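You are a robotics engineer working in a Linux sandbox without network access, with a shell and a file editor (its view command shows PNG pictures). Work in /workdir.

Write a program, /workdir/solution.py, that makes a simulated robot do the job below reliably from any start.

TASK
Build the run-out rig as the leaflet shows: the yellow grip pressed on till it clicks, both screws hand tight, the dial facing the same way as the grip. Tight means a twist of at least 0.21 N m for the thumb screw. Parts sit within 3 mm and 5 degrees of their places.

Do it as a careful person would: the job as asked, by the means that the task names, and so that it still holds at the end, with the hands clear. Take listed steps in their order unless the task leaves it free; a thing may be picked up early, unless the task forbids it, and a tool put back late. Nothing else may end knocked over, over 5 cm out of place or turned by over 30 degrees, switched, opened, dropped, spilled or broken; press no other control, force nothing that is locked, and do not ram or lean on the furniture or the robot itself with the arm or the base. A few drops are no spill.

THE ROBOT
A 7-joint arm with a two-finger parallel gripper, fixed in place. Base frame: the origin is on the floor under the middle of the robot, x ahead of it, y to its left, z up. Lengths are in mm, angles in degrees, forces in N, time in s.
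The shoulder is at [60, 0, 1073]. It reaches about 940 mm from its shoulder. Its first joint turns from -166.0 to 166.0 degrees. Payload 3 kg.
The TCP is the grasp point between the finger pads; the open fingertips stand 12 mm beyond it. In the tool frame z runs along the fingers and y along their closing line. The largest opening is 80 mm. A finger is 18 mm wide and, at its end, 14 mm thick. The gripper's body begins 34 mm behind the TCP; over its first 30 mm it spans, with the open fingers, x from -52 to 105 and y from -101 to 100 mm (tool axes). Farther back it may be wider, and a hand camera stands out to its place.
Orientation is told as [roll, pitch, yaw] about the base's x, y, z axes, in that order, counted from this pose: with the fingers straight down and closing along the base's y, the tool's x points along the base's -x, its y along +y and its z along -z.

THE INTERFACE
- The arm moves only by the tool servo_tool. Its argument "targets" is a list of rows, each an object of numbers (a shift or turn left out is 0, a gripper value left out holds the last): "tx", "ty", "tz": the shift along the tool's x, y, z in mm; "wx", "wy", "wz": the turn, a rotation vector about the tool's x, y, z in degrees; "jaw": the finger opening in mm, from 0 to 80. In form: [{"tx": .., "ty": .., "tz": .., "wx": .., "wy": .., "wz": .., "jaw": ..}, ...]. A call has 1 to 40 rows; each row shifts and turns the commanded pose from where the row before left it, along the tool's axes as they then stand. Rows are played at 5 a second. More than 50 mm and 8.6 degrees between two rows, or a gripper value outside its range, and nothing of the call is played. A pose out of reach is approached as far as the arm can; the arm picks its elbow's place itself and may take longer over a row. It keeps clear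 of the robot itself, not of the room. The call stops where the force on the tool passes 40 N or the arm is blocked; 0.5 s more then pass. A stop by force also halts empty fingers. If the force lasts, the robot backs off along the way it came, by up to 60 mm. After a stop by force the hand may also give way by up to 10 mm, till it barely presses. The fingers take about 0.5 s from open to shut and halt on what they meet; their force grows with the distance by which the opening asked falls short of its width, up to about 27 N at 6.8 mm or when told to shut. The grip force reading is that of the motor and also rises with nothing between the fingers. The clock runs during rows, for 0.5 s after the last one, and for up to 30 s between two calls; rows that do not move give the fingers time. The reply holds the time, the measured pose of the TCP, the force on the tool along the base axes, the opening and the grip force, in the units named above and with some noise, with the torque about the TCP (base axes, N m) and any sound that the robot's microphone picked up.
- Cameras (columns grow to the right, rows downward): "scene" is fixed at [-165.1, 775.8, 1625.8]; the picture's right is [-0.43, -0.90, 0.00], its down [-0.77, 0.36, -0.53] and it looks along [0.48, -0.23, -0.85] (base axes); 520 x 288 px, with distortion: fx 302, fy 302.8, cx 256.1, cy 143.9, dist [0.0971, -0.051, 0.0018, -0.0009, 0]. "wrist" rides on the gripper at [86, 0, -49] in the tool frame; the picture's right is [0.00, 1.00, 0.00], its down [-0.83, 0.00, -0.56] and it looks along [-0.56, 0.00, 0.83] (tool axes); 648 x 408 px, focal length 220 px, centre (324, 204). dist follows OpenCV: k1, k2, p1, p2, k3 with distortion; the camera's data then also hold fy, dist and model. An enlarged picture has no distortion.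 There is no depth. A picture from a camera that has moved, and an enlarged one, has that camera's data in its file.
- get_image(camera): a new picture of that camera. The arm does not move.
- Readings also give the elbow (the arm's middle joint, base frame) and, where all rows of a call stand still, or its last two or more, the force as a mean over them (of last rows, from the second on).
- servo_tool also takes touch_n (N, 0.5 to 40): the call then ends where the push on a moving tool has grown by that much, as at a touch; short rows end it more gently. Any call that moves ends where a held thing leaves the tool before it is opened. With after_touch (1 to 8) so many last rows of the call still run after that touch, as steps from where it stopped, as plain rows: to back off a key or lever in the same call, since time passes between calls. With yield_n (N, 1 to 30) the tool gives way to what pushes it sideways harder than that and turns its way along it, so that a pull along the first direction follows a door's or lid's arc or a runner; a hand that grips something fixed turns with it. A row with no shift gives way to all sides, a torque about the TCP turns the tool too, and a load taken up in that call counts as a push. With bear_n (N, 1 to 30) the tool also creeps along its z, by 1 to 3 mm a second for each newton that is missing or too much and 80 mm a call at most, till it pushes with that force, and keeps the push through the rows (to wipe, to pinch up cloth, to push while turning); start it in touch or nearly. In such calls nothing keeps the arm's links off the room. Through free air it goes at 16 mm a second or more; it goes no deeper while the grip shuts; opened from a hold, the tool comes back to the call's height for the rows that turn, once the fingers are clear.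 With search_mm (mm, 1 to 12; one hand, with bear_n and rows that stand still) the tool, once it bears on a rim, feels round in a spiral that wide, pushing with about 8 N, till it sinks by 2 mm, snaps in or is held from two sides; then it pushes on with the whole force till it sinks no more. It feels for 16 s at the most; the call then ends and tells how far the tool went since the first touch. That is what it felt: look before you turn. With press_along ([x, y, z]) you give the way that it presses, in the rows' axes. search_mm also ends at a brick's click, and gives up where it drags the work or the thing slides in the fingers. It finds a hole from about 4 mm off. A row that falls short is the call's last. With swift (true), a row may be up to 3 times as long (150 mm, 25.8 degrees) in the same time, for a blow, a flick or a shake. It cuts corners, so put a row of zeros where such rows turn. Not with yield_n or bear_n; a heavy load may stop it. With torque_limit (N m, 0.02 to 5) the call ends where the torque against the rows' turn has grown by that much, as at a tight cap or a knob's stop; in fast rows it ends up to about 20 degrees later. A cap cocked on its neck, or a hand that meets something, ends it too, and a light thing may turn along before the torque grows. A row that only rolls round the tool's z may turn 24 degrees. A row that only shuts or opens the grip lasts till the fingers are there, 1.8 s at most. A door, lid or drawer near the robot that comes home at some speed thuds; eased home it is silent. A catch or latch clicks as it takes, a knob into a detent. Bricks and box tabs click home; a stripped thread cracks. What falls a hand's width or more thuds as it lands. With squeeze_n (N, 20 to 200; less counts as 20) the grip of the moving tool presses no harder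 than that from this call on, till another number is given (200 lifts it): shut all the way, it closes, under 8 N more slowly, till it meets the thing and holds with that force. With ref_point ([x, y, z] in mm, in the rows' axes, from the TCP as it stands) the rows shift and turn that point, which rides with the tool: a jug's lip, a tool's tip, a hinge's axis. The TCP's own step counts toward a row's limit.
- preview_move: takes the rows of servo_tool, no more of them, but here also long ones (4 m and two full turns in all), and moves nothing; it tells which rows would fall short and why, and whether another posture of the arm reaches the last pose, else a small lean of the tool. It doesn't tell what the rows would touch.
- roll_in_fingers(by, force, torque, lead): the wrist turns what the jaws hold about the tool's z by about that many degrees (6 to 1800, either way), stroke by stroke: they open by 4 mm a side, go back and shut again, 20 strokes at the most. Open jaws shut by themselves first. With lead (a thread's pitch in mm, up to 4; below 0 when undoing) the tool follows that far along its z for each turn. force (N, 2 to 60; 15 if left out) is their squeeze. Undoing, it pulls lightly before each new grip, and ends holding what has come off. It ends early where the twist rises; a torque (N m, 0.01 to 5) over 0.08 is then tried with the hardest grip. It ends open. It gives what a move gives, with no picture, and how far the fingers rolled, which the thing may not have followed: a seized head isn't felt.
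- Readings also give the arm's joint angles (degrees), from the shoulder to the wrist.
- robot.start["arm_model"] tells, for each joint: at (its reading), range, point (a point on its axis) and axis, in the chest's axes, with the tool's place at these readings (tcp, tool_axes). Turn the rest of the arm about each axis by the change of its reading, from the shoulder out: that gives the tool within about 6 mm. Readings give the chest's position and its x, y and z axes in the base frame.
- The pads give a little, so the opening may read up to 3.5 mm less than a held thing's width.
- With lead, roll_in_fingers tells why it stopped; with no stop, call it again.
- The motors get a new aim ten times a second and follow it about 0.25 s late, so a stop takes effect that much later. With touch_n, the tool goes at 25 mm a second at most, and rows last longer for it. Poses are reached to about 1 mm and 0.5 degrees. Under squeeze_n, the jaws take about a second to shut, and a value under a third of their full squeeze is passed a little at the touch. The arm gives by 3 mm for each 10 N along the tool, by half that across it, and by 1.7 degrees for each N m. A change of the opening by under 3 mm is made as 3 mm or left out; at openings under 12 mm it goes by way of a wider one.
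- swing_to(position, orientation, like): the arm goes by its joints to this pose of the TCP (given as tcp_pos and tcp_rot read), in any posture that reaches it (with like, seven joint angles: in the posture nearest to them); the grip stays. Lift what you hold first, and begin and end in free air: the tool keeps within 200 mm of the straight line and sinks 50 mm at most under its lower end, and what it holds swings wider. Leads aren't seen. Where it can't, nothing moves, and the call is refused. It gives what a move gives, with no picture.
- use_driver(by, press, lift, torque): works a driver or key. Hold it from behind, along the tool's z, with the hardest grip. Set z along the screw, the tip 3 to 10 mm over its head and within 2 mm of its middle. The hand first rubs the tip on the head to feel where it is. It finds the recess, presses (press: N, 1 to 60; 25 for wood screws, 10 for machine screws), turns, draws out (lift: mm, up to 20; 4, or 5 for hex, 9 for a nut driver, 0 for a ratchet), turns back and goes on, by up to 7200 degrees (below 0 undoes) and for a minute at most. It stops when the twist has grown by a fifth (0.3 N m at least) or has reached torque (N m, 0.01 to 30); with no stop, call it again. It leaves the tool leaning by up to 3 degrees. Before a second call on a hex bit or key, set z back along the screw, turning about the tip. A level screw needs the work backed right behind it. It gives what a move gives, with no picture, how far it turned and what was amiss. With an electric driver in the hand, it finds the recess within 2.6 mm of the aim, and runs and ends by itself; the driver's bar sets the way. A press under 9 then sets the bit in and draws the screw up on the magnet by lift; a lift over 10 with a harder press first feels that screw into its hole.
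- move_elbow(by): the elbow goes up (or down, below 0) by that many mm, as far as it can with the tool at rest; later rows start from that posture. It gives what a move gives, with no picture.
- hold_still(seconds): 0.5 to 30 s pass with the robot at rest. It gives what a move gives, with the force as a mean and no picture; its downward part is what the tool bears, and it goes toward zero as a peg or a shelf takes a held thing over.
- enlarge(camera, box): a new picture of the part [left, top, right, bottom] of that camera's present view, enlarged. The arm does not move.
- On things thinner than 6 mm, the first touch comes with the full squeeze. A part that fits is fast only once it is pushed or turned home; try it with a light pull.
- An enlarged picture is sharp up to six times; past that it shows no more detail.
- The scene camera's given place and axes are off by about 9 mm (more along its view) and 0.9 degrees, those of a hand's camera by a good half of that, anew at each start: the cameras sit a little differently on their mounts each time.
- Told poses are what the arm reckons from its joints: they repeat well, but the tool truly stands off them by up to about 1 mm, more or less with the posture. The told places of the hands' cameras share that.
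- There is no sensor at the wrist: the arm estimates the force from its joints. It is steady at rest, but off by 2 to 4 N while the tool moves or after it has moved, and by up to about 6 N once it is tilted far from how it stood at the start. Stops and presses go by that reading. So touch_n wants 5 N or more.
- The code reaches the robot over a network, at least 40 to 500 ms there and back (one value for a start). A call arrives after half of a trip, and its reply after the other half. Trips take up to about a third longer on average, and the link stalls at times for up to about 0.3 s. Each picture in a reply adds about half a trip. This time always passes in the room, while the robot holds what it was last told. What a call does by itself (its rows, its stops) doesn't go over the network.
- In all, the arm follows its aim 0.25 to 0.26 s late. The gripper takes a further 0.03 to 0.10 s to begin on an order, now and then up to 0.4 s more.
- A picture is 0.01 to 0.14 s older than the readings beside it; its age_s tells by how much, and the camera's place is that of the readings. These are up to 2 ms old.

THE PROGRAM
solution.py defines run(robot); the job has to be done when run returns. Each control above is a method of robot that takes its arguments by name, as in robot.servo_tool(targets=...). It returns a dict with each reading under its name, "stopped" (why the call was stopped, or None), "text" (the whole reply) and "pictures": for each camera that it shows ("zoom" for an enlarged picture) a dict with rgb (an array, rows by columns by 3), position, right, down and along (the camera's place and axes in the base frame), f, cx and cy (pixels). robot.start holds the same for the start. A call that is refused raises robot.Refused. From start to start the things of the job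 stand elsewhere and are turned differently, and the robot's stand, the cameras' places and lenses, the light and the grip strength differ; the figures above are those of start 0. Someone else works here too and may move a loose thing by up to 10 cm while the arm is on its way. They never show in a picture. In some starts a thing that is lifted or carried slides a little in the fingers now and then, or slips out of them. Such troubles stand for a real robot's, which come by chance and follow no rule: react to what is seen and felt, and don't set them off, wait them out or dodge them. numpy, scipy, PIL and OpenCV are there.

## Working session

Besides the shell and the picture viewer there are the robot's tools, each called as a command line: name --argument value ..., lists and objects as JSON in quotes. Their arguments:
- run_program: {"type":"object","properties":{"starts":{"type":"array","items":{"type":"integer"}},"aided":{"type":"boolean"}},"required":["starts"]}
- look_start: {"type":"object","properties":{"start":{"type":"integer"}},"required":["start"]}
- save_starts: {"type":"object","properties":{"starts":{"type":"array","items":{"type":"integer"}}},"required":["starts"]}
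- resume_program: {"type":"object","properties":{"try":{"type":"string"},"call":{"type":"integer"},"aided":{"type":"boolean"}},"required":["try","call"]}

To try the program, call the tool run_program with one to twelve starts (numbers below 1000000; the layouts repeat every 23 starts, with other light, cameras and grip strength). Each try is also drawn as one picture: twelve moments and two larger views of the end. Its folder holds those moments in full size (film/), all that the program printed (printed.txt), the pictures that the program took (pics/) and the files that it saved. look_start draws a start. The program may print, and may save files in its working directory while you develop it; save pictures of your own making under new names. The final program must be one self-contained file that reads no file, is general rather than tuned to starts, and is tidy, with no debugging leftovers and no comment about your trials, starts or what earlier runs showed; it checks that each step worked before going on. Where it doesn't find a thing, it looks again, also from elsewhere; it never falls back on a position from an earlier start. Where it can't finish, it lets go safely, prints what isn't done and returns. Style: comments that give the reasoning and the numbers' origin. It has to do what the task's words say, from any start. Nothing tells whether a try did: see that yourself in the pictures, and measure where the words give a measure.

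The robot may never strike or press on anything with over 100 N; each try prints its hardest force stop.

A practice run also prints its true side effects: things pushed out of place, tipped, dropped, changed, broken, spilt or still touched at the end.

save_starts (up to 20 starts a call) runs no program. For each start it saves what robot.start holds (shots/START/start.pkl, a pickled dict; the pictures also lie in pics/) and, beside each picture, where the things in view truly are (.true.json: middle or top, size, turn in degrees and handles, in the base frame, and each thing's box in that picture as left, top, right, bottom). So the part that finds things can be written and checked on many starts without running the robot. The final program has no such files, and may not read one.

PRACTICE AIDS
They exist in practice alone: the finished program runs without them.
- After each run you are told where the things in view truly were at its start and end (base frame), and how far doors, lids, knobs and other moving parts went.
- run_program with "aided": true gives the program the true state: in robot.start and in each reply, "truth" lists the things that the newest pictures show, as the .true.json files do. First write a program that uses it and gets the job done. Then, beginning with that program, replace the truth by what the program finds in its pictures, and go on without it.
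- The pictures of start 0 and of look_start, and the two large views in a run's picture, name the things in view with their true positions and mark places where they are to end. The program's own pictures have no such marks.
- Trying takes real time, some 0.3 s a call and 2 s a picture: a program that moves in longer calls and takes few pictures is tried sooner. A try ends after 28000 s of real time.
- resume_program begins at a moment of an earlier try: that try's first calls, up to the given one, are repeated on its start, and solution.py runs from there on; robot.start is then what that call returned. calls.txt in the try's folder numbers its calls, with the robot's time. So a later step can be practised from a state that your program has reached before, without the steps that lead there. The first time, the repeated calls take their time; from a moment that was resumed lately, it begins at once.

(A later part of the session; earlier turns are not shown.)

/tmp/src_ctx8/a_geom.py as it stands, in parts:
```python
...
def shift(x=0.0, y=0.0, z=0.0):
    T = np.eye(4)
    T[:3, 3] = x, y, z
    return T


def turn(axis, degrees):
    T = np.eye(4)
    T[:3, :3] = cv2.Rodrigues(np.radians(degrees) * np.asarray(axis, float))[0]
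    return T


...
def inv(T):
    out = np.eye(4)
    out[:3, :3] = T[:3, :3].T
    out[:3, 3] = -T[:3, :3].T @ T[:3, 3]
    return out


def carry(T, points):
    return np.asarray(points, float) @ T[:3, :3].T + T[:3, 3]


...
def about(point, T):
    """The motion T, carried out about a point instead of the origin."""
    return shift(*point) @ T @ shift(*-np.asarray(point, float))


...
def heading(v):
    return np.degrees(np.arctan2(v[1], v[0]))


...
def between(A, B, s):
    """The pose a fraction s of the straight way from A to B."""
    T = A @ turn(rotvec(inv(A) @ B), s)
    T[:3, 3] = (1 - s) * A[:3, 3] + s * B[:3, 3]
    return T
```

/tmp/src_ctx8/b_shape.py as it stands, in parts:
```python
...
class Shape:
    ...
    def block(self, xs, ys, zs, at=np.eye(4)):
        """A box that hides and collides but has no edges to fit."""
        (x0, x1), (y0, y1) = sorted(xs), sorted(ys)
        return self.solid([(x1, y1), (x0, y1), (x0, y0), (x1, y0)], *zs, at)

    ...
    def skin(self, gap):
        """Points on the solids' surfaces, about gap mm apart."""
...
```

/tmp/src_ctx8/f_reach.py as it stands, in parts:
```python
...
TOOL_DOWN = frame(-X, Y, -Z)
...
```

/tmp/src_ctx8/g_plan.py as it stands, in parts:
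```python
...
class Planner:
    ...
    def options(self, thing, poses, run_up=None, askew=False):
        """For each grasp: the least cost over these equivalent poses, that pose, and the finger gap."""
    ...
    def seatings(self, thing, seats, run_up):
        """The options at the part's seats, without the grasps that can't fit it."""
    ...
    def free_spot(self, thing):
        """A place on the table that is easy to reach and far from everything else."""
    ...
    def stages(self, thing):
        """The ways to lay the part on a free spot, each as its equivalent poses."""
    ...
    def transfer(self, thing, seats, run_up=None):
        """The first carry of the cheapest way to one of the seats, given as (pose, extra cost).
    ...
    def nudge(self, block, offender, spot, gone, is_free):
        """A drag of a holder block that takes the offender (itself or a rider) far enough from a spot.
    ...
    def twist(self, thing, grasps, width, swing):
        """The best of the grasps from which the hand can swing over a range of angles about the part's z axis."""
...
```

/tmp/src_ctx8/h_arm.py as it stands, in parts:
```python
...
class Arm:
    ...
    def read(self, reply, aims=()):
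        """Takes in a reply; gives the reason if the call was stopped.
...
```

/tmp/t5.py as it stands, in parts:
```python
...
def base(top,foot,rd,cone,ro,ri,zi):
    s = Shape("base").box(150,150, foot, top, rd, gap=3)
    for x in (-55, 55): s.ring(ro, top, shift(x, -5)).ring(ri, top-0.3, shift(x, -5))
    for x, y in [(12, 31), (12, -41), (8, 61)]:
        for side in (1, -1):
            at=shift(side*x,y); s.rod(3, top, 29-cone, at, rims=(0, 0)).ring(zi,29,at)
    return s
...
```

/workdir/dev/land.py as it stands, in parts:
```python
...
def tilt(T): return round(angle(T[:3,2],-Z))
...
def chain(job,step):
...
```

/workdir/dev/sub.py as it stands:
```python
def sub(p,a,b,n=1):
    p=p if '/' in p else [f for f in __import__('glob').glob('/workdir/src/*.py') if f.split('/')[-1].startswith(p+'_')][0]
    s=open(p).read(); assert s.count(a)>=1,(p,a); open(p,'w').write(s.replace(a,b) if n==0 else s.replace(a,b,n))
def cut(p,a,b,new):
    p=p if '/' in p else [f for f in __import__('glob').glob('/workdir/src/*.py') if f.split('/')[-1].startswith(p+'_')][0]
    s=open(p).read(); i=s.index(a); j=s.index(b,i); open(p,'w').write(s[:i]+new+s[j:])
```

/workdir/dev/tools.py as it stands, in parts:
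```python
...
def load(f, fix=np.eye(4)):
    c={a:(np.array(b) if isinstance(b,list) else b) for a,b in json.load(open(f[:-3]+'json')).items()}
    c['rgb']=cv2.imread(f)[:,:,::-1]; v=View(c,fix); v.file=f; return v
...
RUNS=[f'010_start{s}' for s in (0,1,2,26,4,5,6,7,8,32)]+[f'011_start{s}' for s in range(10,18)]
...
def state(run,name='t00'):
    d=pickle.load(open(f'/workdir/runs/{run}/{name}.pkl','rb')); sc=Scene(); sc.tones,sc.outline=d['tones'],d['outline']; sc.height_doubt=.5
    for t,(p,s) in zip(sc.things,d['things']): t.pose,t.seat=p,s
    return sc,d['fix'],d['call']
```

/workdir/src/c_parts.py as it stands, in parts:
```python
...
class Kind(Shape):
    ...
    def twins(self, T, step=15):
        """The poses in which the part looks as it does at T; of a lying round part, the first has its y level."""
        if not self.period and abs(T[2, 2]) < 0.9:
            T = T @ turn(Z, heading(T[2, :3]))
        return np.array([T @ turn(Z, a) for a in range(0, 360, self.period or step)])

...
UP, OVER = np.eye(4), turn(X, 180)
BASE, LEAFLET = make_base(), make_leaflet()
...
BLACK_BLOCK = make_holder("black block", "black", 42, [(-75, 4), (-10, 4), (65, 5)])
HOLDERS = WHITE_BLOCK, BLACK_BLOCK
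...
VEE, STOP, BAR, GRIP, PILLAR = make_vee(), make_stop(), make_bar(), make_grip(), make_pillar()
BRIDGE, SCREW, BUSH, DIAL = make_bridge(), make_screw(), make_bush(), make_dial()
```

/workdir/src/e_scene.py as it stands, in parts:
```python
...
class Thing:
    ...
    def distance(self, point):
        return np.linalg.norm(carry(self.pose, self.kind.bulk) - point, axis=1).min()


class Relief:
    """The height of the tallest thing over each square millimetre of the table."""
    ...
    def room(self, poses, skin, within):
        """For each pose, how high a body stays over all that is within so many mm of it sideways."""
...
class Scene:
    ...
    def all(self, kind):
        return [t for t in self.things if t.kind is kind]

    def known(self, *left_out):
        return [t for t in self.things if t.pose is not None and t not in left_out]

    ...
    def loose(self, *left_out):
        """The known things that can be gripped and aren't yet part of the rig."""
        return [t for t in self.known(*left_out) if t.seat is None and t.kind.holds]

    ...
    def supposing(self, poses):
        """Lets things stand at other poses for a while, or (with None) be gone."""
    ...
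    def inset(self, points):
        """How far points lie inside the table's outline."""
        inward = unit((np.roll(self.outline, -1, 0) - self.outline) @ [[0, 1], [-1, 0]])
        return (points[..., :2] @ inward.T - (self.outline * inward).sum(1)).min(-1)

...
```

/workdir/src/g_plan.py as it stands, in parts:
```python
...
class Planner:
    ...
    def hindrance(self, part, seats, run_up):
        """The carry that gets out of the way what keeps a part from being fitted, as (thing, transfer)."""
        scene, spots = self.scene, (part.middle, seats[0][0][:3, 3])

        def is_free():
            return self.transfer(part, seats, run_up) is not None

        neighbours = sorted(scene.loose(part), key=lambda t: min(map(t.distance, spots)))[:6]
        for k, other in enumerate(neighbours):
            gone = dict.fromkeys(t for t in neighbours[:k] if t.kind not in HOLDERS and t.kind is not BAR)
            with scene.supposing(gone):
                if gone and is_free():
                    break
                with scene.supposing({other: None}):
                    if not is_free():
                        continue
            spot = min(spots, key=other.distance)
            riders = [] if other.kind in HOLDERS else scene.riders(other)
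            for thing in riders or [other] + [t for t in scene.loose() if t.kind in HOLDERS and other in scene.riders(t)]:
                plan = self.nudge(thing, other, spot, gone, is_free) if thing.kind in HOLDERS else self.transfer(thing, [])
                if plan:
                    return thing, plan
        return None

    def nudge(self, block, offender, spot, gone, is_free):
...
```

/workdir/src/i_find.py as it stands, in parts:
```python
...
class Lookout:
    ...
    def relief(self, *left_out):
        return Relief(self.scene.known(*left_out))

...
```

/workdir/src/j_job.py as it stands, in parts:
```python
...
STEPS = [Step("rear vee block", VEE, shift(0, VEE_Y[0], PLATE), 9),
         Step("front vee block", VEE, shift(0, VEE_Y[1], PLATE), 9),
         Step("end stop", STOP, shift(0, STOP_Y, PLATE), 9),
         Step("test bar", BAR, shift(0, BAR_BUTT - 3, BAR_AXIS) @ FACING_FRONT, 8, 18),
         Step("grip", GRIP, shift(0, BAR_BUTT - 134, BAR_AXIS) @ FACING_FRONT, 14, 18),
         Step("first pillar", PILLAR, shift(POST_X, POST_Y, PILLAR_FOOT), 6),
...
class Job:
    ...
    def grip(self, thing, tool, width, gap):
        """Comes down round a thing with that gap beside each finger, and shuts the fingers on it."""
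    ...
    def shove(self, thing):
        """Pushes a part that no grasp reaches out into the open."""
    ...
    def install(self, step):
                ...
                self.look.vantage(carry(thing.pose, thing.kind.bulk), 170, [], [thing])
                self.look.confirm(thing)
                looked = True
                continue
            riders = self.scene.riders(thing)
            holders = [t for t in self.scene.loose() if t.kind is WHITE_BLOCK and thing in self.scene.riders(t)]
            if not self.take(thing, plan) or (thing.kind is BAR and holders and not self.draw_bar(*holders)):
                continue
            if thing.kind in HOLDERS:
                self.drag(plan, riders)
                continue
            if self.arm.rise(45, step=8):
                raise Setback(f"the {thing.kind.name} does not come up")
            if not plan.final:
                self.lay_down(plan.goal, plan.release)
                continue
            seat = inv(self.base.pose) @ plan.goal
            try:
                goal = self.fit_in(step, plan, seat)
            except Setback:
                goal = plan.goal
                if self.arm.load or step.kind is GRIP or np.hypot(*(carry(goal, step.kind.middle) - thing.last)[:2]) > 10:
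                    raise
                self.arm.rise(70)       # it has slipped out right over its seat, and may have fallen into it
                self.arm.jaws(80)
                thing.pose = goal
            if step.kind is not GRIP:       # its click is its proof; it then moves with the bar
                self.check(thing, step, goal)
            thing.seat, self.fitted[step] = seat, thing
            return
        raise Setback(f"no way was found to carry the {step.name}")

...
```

View /workdir/runs/031_start129/film.png

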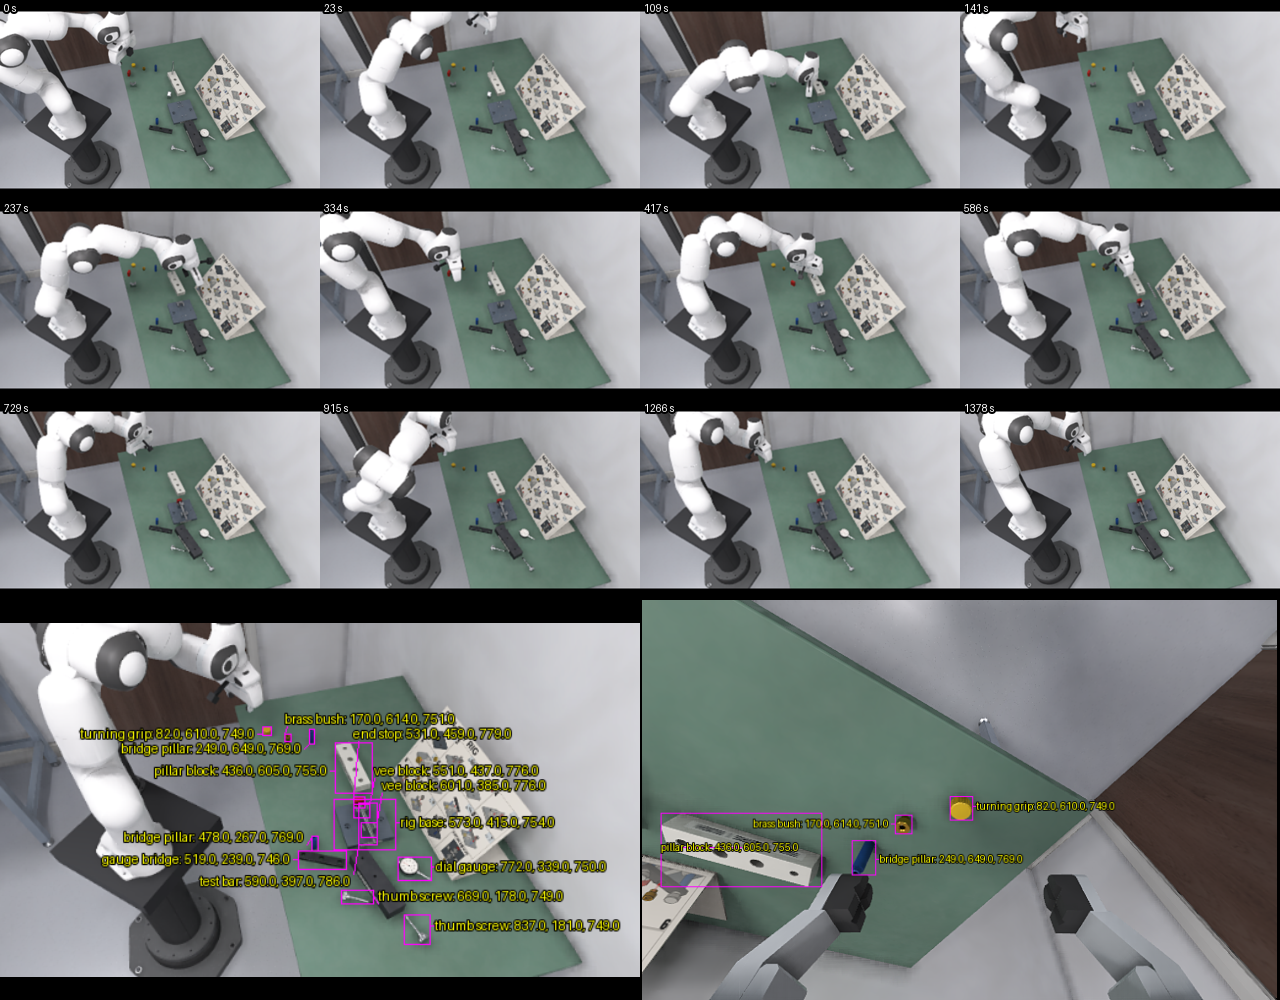

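```bash
cd /workdir; ls runs/031_start129/*.pkl | grep -v '/v'; cat > dev/t129.py <<'E'
__name__='x'
exec(open('/workdir/dev/land.py').read())
job=Job(R); sc,fix,call=state('031_start129','t04'); job.scene=job.look.scene=job.planner.scene=sc; job.base=sc.base
P=job.planner; step=STEPS[4]; grip,=sc.all(GRIP); blk,=sc.all(BLACK_BLOCK); B=sc.base.pose
seats=[(B@step.seat,0)]; run_up=-step.marks[0]*B[:3,1]
def free(): 
    t=P.transfer(grip,seats,run_up); return t and round(t.cost,1)
print('now',free(),'seat',P.seatings(grip,seats,run_up)[0].min())
with sc.supposing({blk:None}): print('no block',free(),P.seatings(grip,seats,run_up)[0].min())
print([(t.kind.name,round(min(map(t.distance,(grip.middle,seats[0][0][:3,3]))))) for t in sorted(sc.loose(grip),key=lambda t:min(map(t.distance,(grip.middle,seats[0][0][:3,3]))))][:7])
home=blk.pose; relief,skin=Relief(sc.known(blk)),blk.kind.skin(6)+Z
for way in range(0,360,30):
  for yaw in (0,-12,12,-25,25):
    G=about(carry(home,blk.kind.middle),shift(*carry(turn(Z,way),45*X))@turn(Z,yaw))@home
    if relief.room(np.array([between(home,G,s) for s in (.5,1)]),skin,3).min()>0:
        with sc.supposing({blk:G}): s=P.seatings(grip,seats,run_up)[0].min(); print(way,yaw,round(s,1),np.isfinite(s) and free())
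E
OMP_NUM_THREADS=1 python3 dev/t129.py
```

```text
runs/031_start129/t00.pkl
runs/031_start129/t01.pkl
runs/031_start129/t02.pkl
runs/031_start129/t03.pkl
runs/031_start129/t04.pkl
now None seat inf
no block 2.3 0.004522611056830528
[('black block', 48), ('bush', 79), ('dial', 105), ('bridge', 110), ('pillar', 165), ('pillar', 172), ('thumb screw', 183)]
60 25 inf False
330 -25 0.0 5.3
```

```bash
cd /workdir; cat > dev/t125.py <<'E'
__name__='x'
exec(open('/workdir/dev/land.py').read())
job=Job(R); run='031_start125'; names=sorted(glob.glob(f'/workdir/runs/{run}/t*.pkl')); sc,fix,call=state(run,names[-1][-7:-4]); job.scene=job.look.scene=job.planner.scene=sc; job.base=sc.base
P=job.planner; p=[t for t in sc.all(PILLAR) if t.seat is None][0]
p.pose=shift(280,863,740)@turn(Z,115)@PILLAR.rests[1]; print(p.pose[:3,2])
st=P.options(p,PILLAR.twins(p.pose)); g=PILLAR.grasps; ok=np.flatnonzero(np.isfinite(st[0]))
for k in ok: T=st[1][k]@g[0][k]; print(k,round(st[0][k],1),g[1][k],g[2][k],tilt(T),T[:3,1],T[2,3].round(1))
print(sc.inset(p.middle),P.free_spot(p),[(t.kind.name,round(t.distance(p.middle))) for t in sc.known(p) if t.distance(p.middle)<250])
for poses in P.stages(p): o=P.options(p,poses); print(poses[0][:3,2],np.isfinite(o[0]).sum(),np.isfinite(o[0]+st[0]).sum())
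print(P.shove(p))
E
OMP_NUM_THREADS=1 python3 dev/t125.py
```

```text
[-0.42  0.91  0.  ]
183.5776834594352 [195. 630. 740.] [('leaflet', 211), ('white block', 90)]
[0. 0. 1.] 145 0
[0.21 0.98 0.  ] 258 0
[-0.98  0.21  0.  ] 257 0
[-0.21 -0.98  0.  ] 256 0
[ 0.98 -0.21  0.  ] 258 0
[ 0. -0. -1.] 199 0
None
```

```bash
cd /workdir; cat >> dev/t129.py <<'E'
G=about(carry(home,blk.kind.middle),shift(*carry(turn(Z,330),45*X))@turn(Z,-25))@home
st=P.options(blk,blk.pose[None]); 
with sc.supposing({blk:G}): en=P.options(blk,G[None])
print(st[0].min(),en[0].min(),(st[0]+en[0]).min())
print(P.nudge(blk,blk,seats[0][0][:3,3],{},lambda:free() is not None))
E
OMP_NUM_THREADS=1 python3 dev/t129.py | tail -2
```

```text
0.0003094963938316146 5.921728945816042e-05 0.005318135348499101
<x.Transfer object at 0x7f78771a6780>
```

```bash
cd /workdir; python3 - <<'E'
exec(open('dev/sub.py').read())
sub('g','''                plan = self.nudge(thing, other, spot, gone, is_free) if thing.kind in HOLDERS else self.transfer(thing, [])
                if plan:
                    return thing, plan
        return None
''','''                if thing.kind in HOLDERS:
                    thing, plan = self.make_way(thing, part, partial(self.nudge, thing, other, spot, gone, is_free))
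                else:
                    plan = self.transfer(thing, [])
                if plan:
                    return thing, plan
        return None

    def make_way(self, block, part, nudge):
        """The nudge of a block, or else the carry of a neighbour that hems it in, as (thing, transfer)."""
        small = [t for t in self.scene.loose(part, *self.scene.riders(block)) if t.kind not in HOLDERS]
        small = sorted(small, key=lambda t: block.distance(t.middle))[:3]
        for k in range(len(small) + 1):
            with self.scene.supposing(dict.fromkeys(small[:k])):
                plan = nudge()
            if plan:
                return (small[k - 1], self.transfer(small[k - 1], [])) if k else (block, plan)
        return block, None
''')
E
cat > dev/sens.py <<'E'
# sensitivity of the whole plan to pose noise: sens.py seed0 seed1 layouts...
__name__='x'
exec(open('/workdir/dev/land.py').read())
def layout(n):
    job=Job(R); sc=job.scene
    runs=[r.split('/')[-2] for r in sorted(glob.glob('/workdir/runs/03*/t00.pkl')) if int(r.split('start')[1].split('/')[0])%23==n]
    if runs:
        s2,_,_=state(runs[0]); sc.tones,sc.outline=s2.tones,s2.outline
        for t,u in zip(sc.things,s2.things): t.pose=u.pose
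    else:
        d=pickle.load(open(f'/workdir/dev/scenes/scene_{RUNS[n]}.pkl','rb')); sc.tones,sc.outline,fix=d[-3:]
        for t,(_,p) in zip(sc.things,d): t.pose=p
    return job
def whole(job):
    sc=job.scene; B=sc.base.pose; out=[]; n=0
    for step in STEPS:
        before=[t for t in sc.all(step.kind) if t.seat is None]
        ok,o=chain(job,step); n+=o.count('>')
        th=min(before,key=lambda t:np.linalg.norm(t.middle-carry(B@step.seat,step.kind.middle)))
        if not ok: th.pose=B@step.seat
        th.seat=inv(B)@th.pose; job.fitted[step]=th
        if not ok or o.count('>')>2 or 'block' in o or 'shove' in o: out.append(step.name.split()[-1]+':'+o+('' if ok else '!!!'))
        if step.kind is GRIP and job.planner.twist(th,[T @ shift(z=9) @ turn(Y, a) @ TOOL_DOWN for T in GRIP.twins(UP) for a in range(0, 360, 10)],30,(0,0)) is None: out.append('NO SETTLE!!!')
        if step is STEPS[9]:
            for s in STEPS[8:10]:
                if job.planner.twist(job.fitted[s],[shift(z=85) @ turn(Z, a) @ TOOL_DOWN for a in range(0, 360, 20)],28,(-110,110)) is None: out.append('NO TIGHTEN!!!')
        if step.kind is DIAL:
            sw=-heading(th.seat[:3,0]); gs=[shift(0, -4, 78) @ turn(Z, a) @ TOOL_DOWN for a in (90, -90)]
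            if all(job.planner.twist(th,gs,56,(0,sw*k)) is None for k in (1,.5)): out.append('NO TURN!!!')
    if job.planner.twist(job.fitted[STEPS[4]],[T @ shift(z=9) @ turn(Y, a) @ TOOL_DOWN for T in GRIP.twins(UP) for a in range(0, 360, 10)],30,(0,0)) is None: out.append('no late settle')
    return n,out
if sys.argv[0].endswith('sens.py'):
  for seed in range(int(sys.argv[1]),int(sys.argv[2])):
    for n in map(int,sys.argv[3:]):
        job=layout(n); sc=job.scene; rng=np.random.default_rng(seed*100+n); t0=time.time()
        riders={b:sc.riders(b) for b in sc.known() if b.kind in (*HOLDERS,BRIDGE)}; carried=sum(riders.values(),[])
        for t in sc.known(*carried):
            s=2.5 if t.kind is LEAFLET else .8
            M=about(t.middle,shift(*rng.normal(0,s,2))@turn(Z,rng.normal(0,.5)))
            for u in [t]+riders.get(t,[]): u.pose=M@u.pose
        k,out=whole(job); print(n,seed,f'{time.time()-t0:.0f}s',k,' | '.join(out),flush=True)
E
(OMP_NUM_THREADS=1 nohup python3 dev/sens.py 0 4 14 0 2 4 6 8 10 12 16 18 20 > /tmp/s1.txt 2>&1 &) ; (OMP_NUM_THREADS=1 nohup python3 dev/sens.py 0 4 1 3 5 7 9 11 13 15 17 19 21 > /tmp/s2.txt 2>&1 &) ; sleep 570; cat /tmp/s1.txt /tmp/s2.txt
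```

```text
14 0 73s 17 bar: black block0>0(0.0) 72>18(3.3) | grip: thumb screw26>26(0.8) black block0>0(0.0) 45>45(5.7) 9>9(0.5)
0 0 29s 16 
2 0 41s 16 
4 0 23s 13 
6 0 23s 13 
8 0 40s 16 grip: black block1>1(0.2) 45>44(5.0) 1>0(0.0)
10 0 39s 15 grip: white block9>9(1.4) 36>54(6.3) 9>9(0.2)
12 0 29s 17 screw: 8>8(4.5) 1>1(4.3) 37>45(1.3)
16 0 26s 13 
18 0 21s 13 
20 0 45s 17 grip: black block0>0(0.0) 45>45(5.5) 0>0(0.0) | screw: 8>8(8.5) 1>1(4.8) 46>36(1.7)
14 1 73s 17 bar: black block0>0(0.0) 72>18(3.8) | grip: thumb screw17>17(0.9) black block0>0(0.0) 45>45(5.6) 0>0(0.3)
0 1 29s 16 no late settle
2 1 42s 16 
4 1 25s 13 
1 0 33s 16 screw: 17>17(8.6) 8>8(5.5) 37>45(1.4)
3 0 28s 15 
5 0 19s 12 
7 0 26s 14 
9 0 32s 16 
11 0 23s 13 
13 0 27s 13 
15 0 38s 16 grip: pillar0>0(0.0) 45>45(4.9) 0>0(0.0)
17 0 39s 14 
19 0 21s 14 no late settle
21 0 35s 15 
1 1 31s 16 screw: 8>8(7.1) 8>8(5.5) 37>45(1.4)
3 1 28s 14 
5 1 18s 12 
7 1 25s 14 
9 1 33s 16 
11 1 24s 13 
13 1 28s 13 
15 1 47s 16 grip: pillar0>0(0.0) 45>45(4.9) 0>0(0.0) | bridge: shove30/20 0>0(1.7)
```

```bash
cd /workdir; wc -l src/*.py; grep -c . /tmp/s1.txt /tmp/s2.txt; grep '!!!' /tmp/s1.txt /tmp/s2.txt; ps aux | grep sens | head
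```

```text
   105 src/a_geom.py
   157 src/b_shape.py
   178 src/c_parts.py
   201 src/d_view.py
   296 src/e_scene.py
   131 src/f_reach.py
   256 src/g_plan.py
   166 src/h_arm.py
   221 src/i_find.py
   541 src/j_job.py
  2252 total
/tmp/s1.txt:16
/tmp/s2.txt:20
agent     9401  0.0  0.0   4320  2652 ?        S    03:28   0:00 grep sens
```

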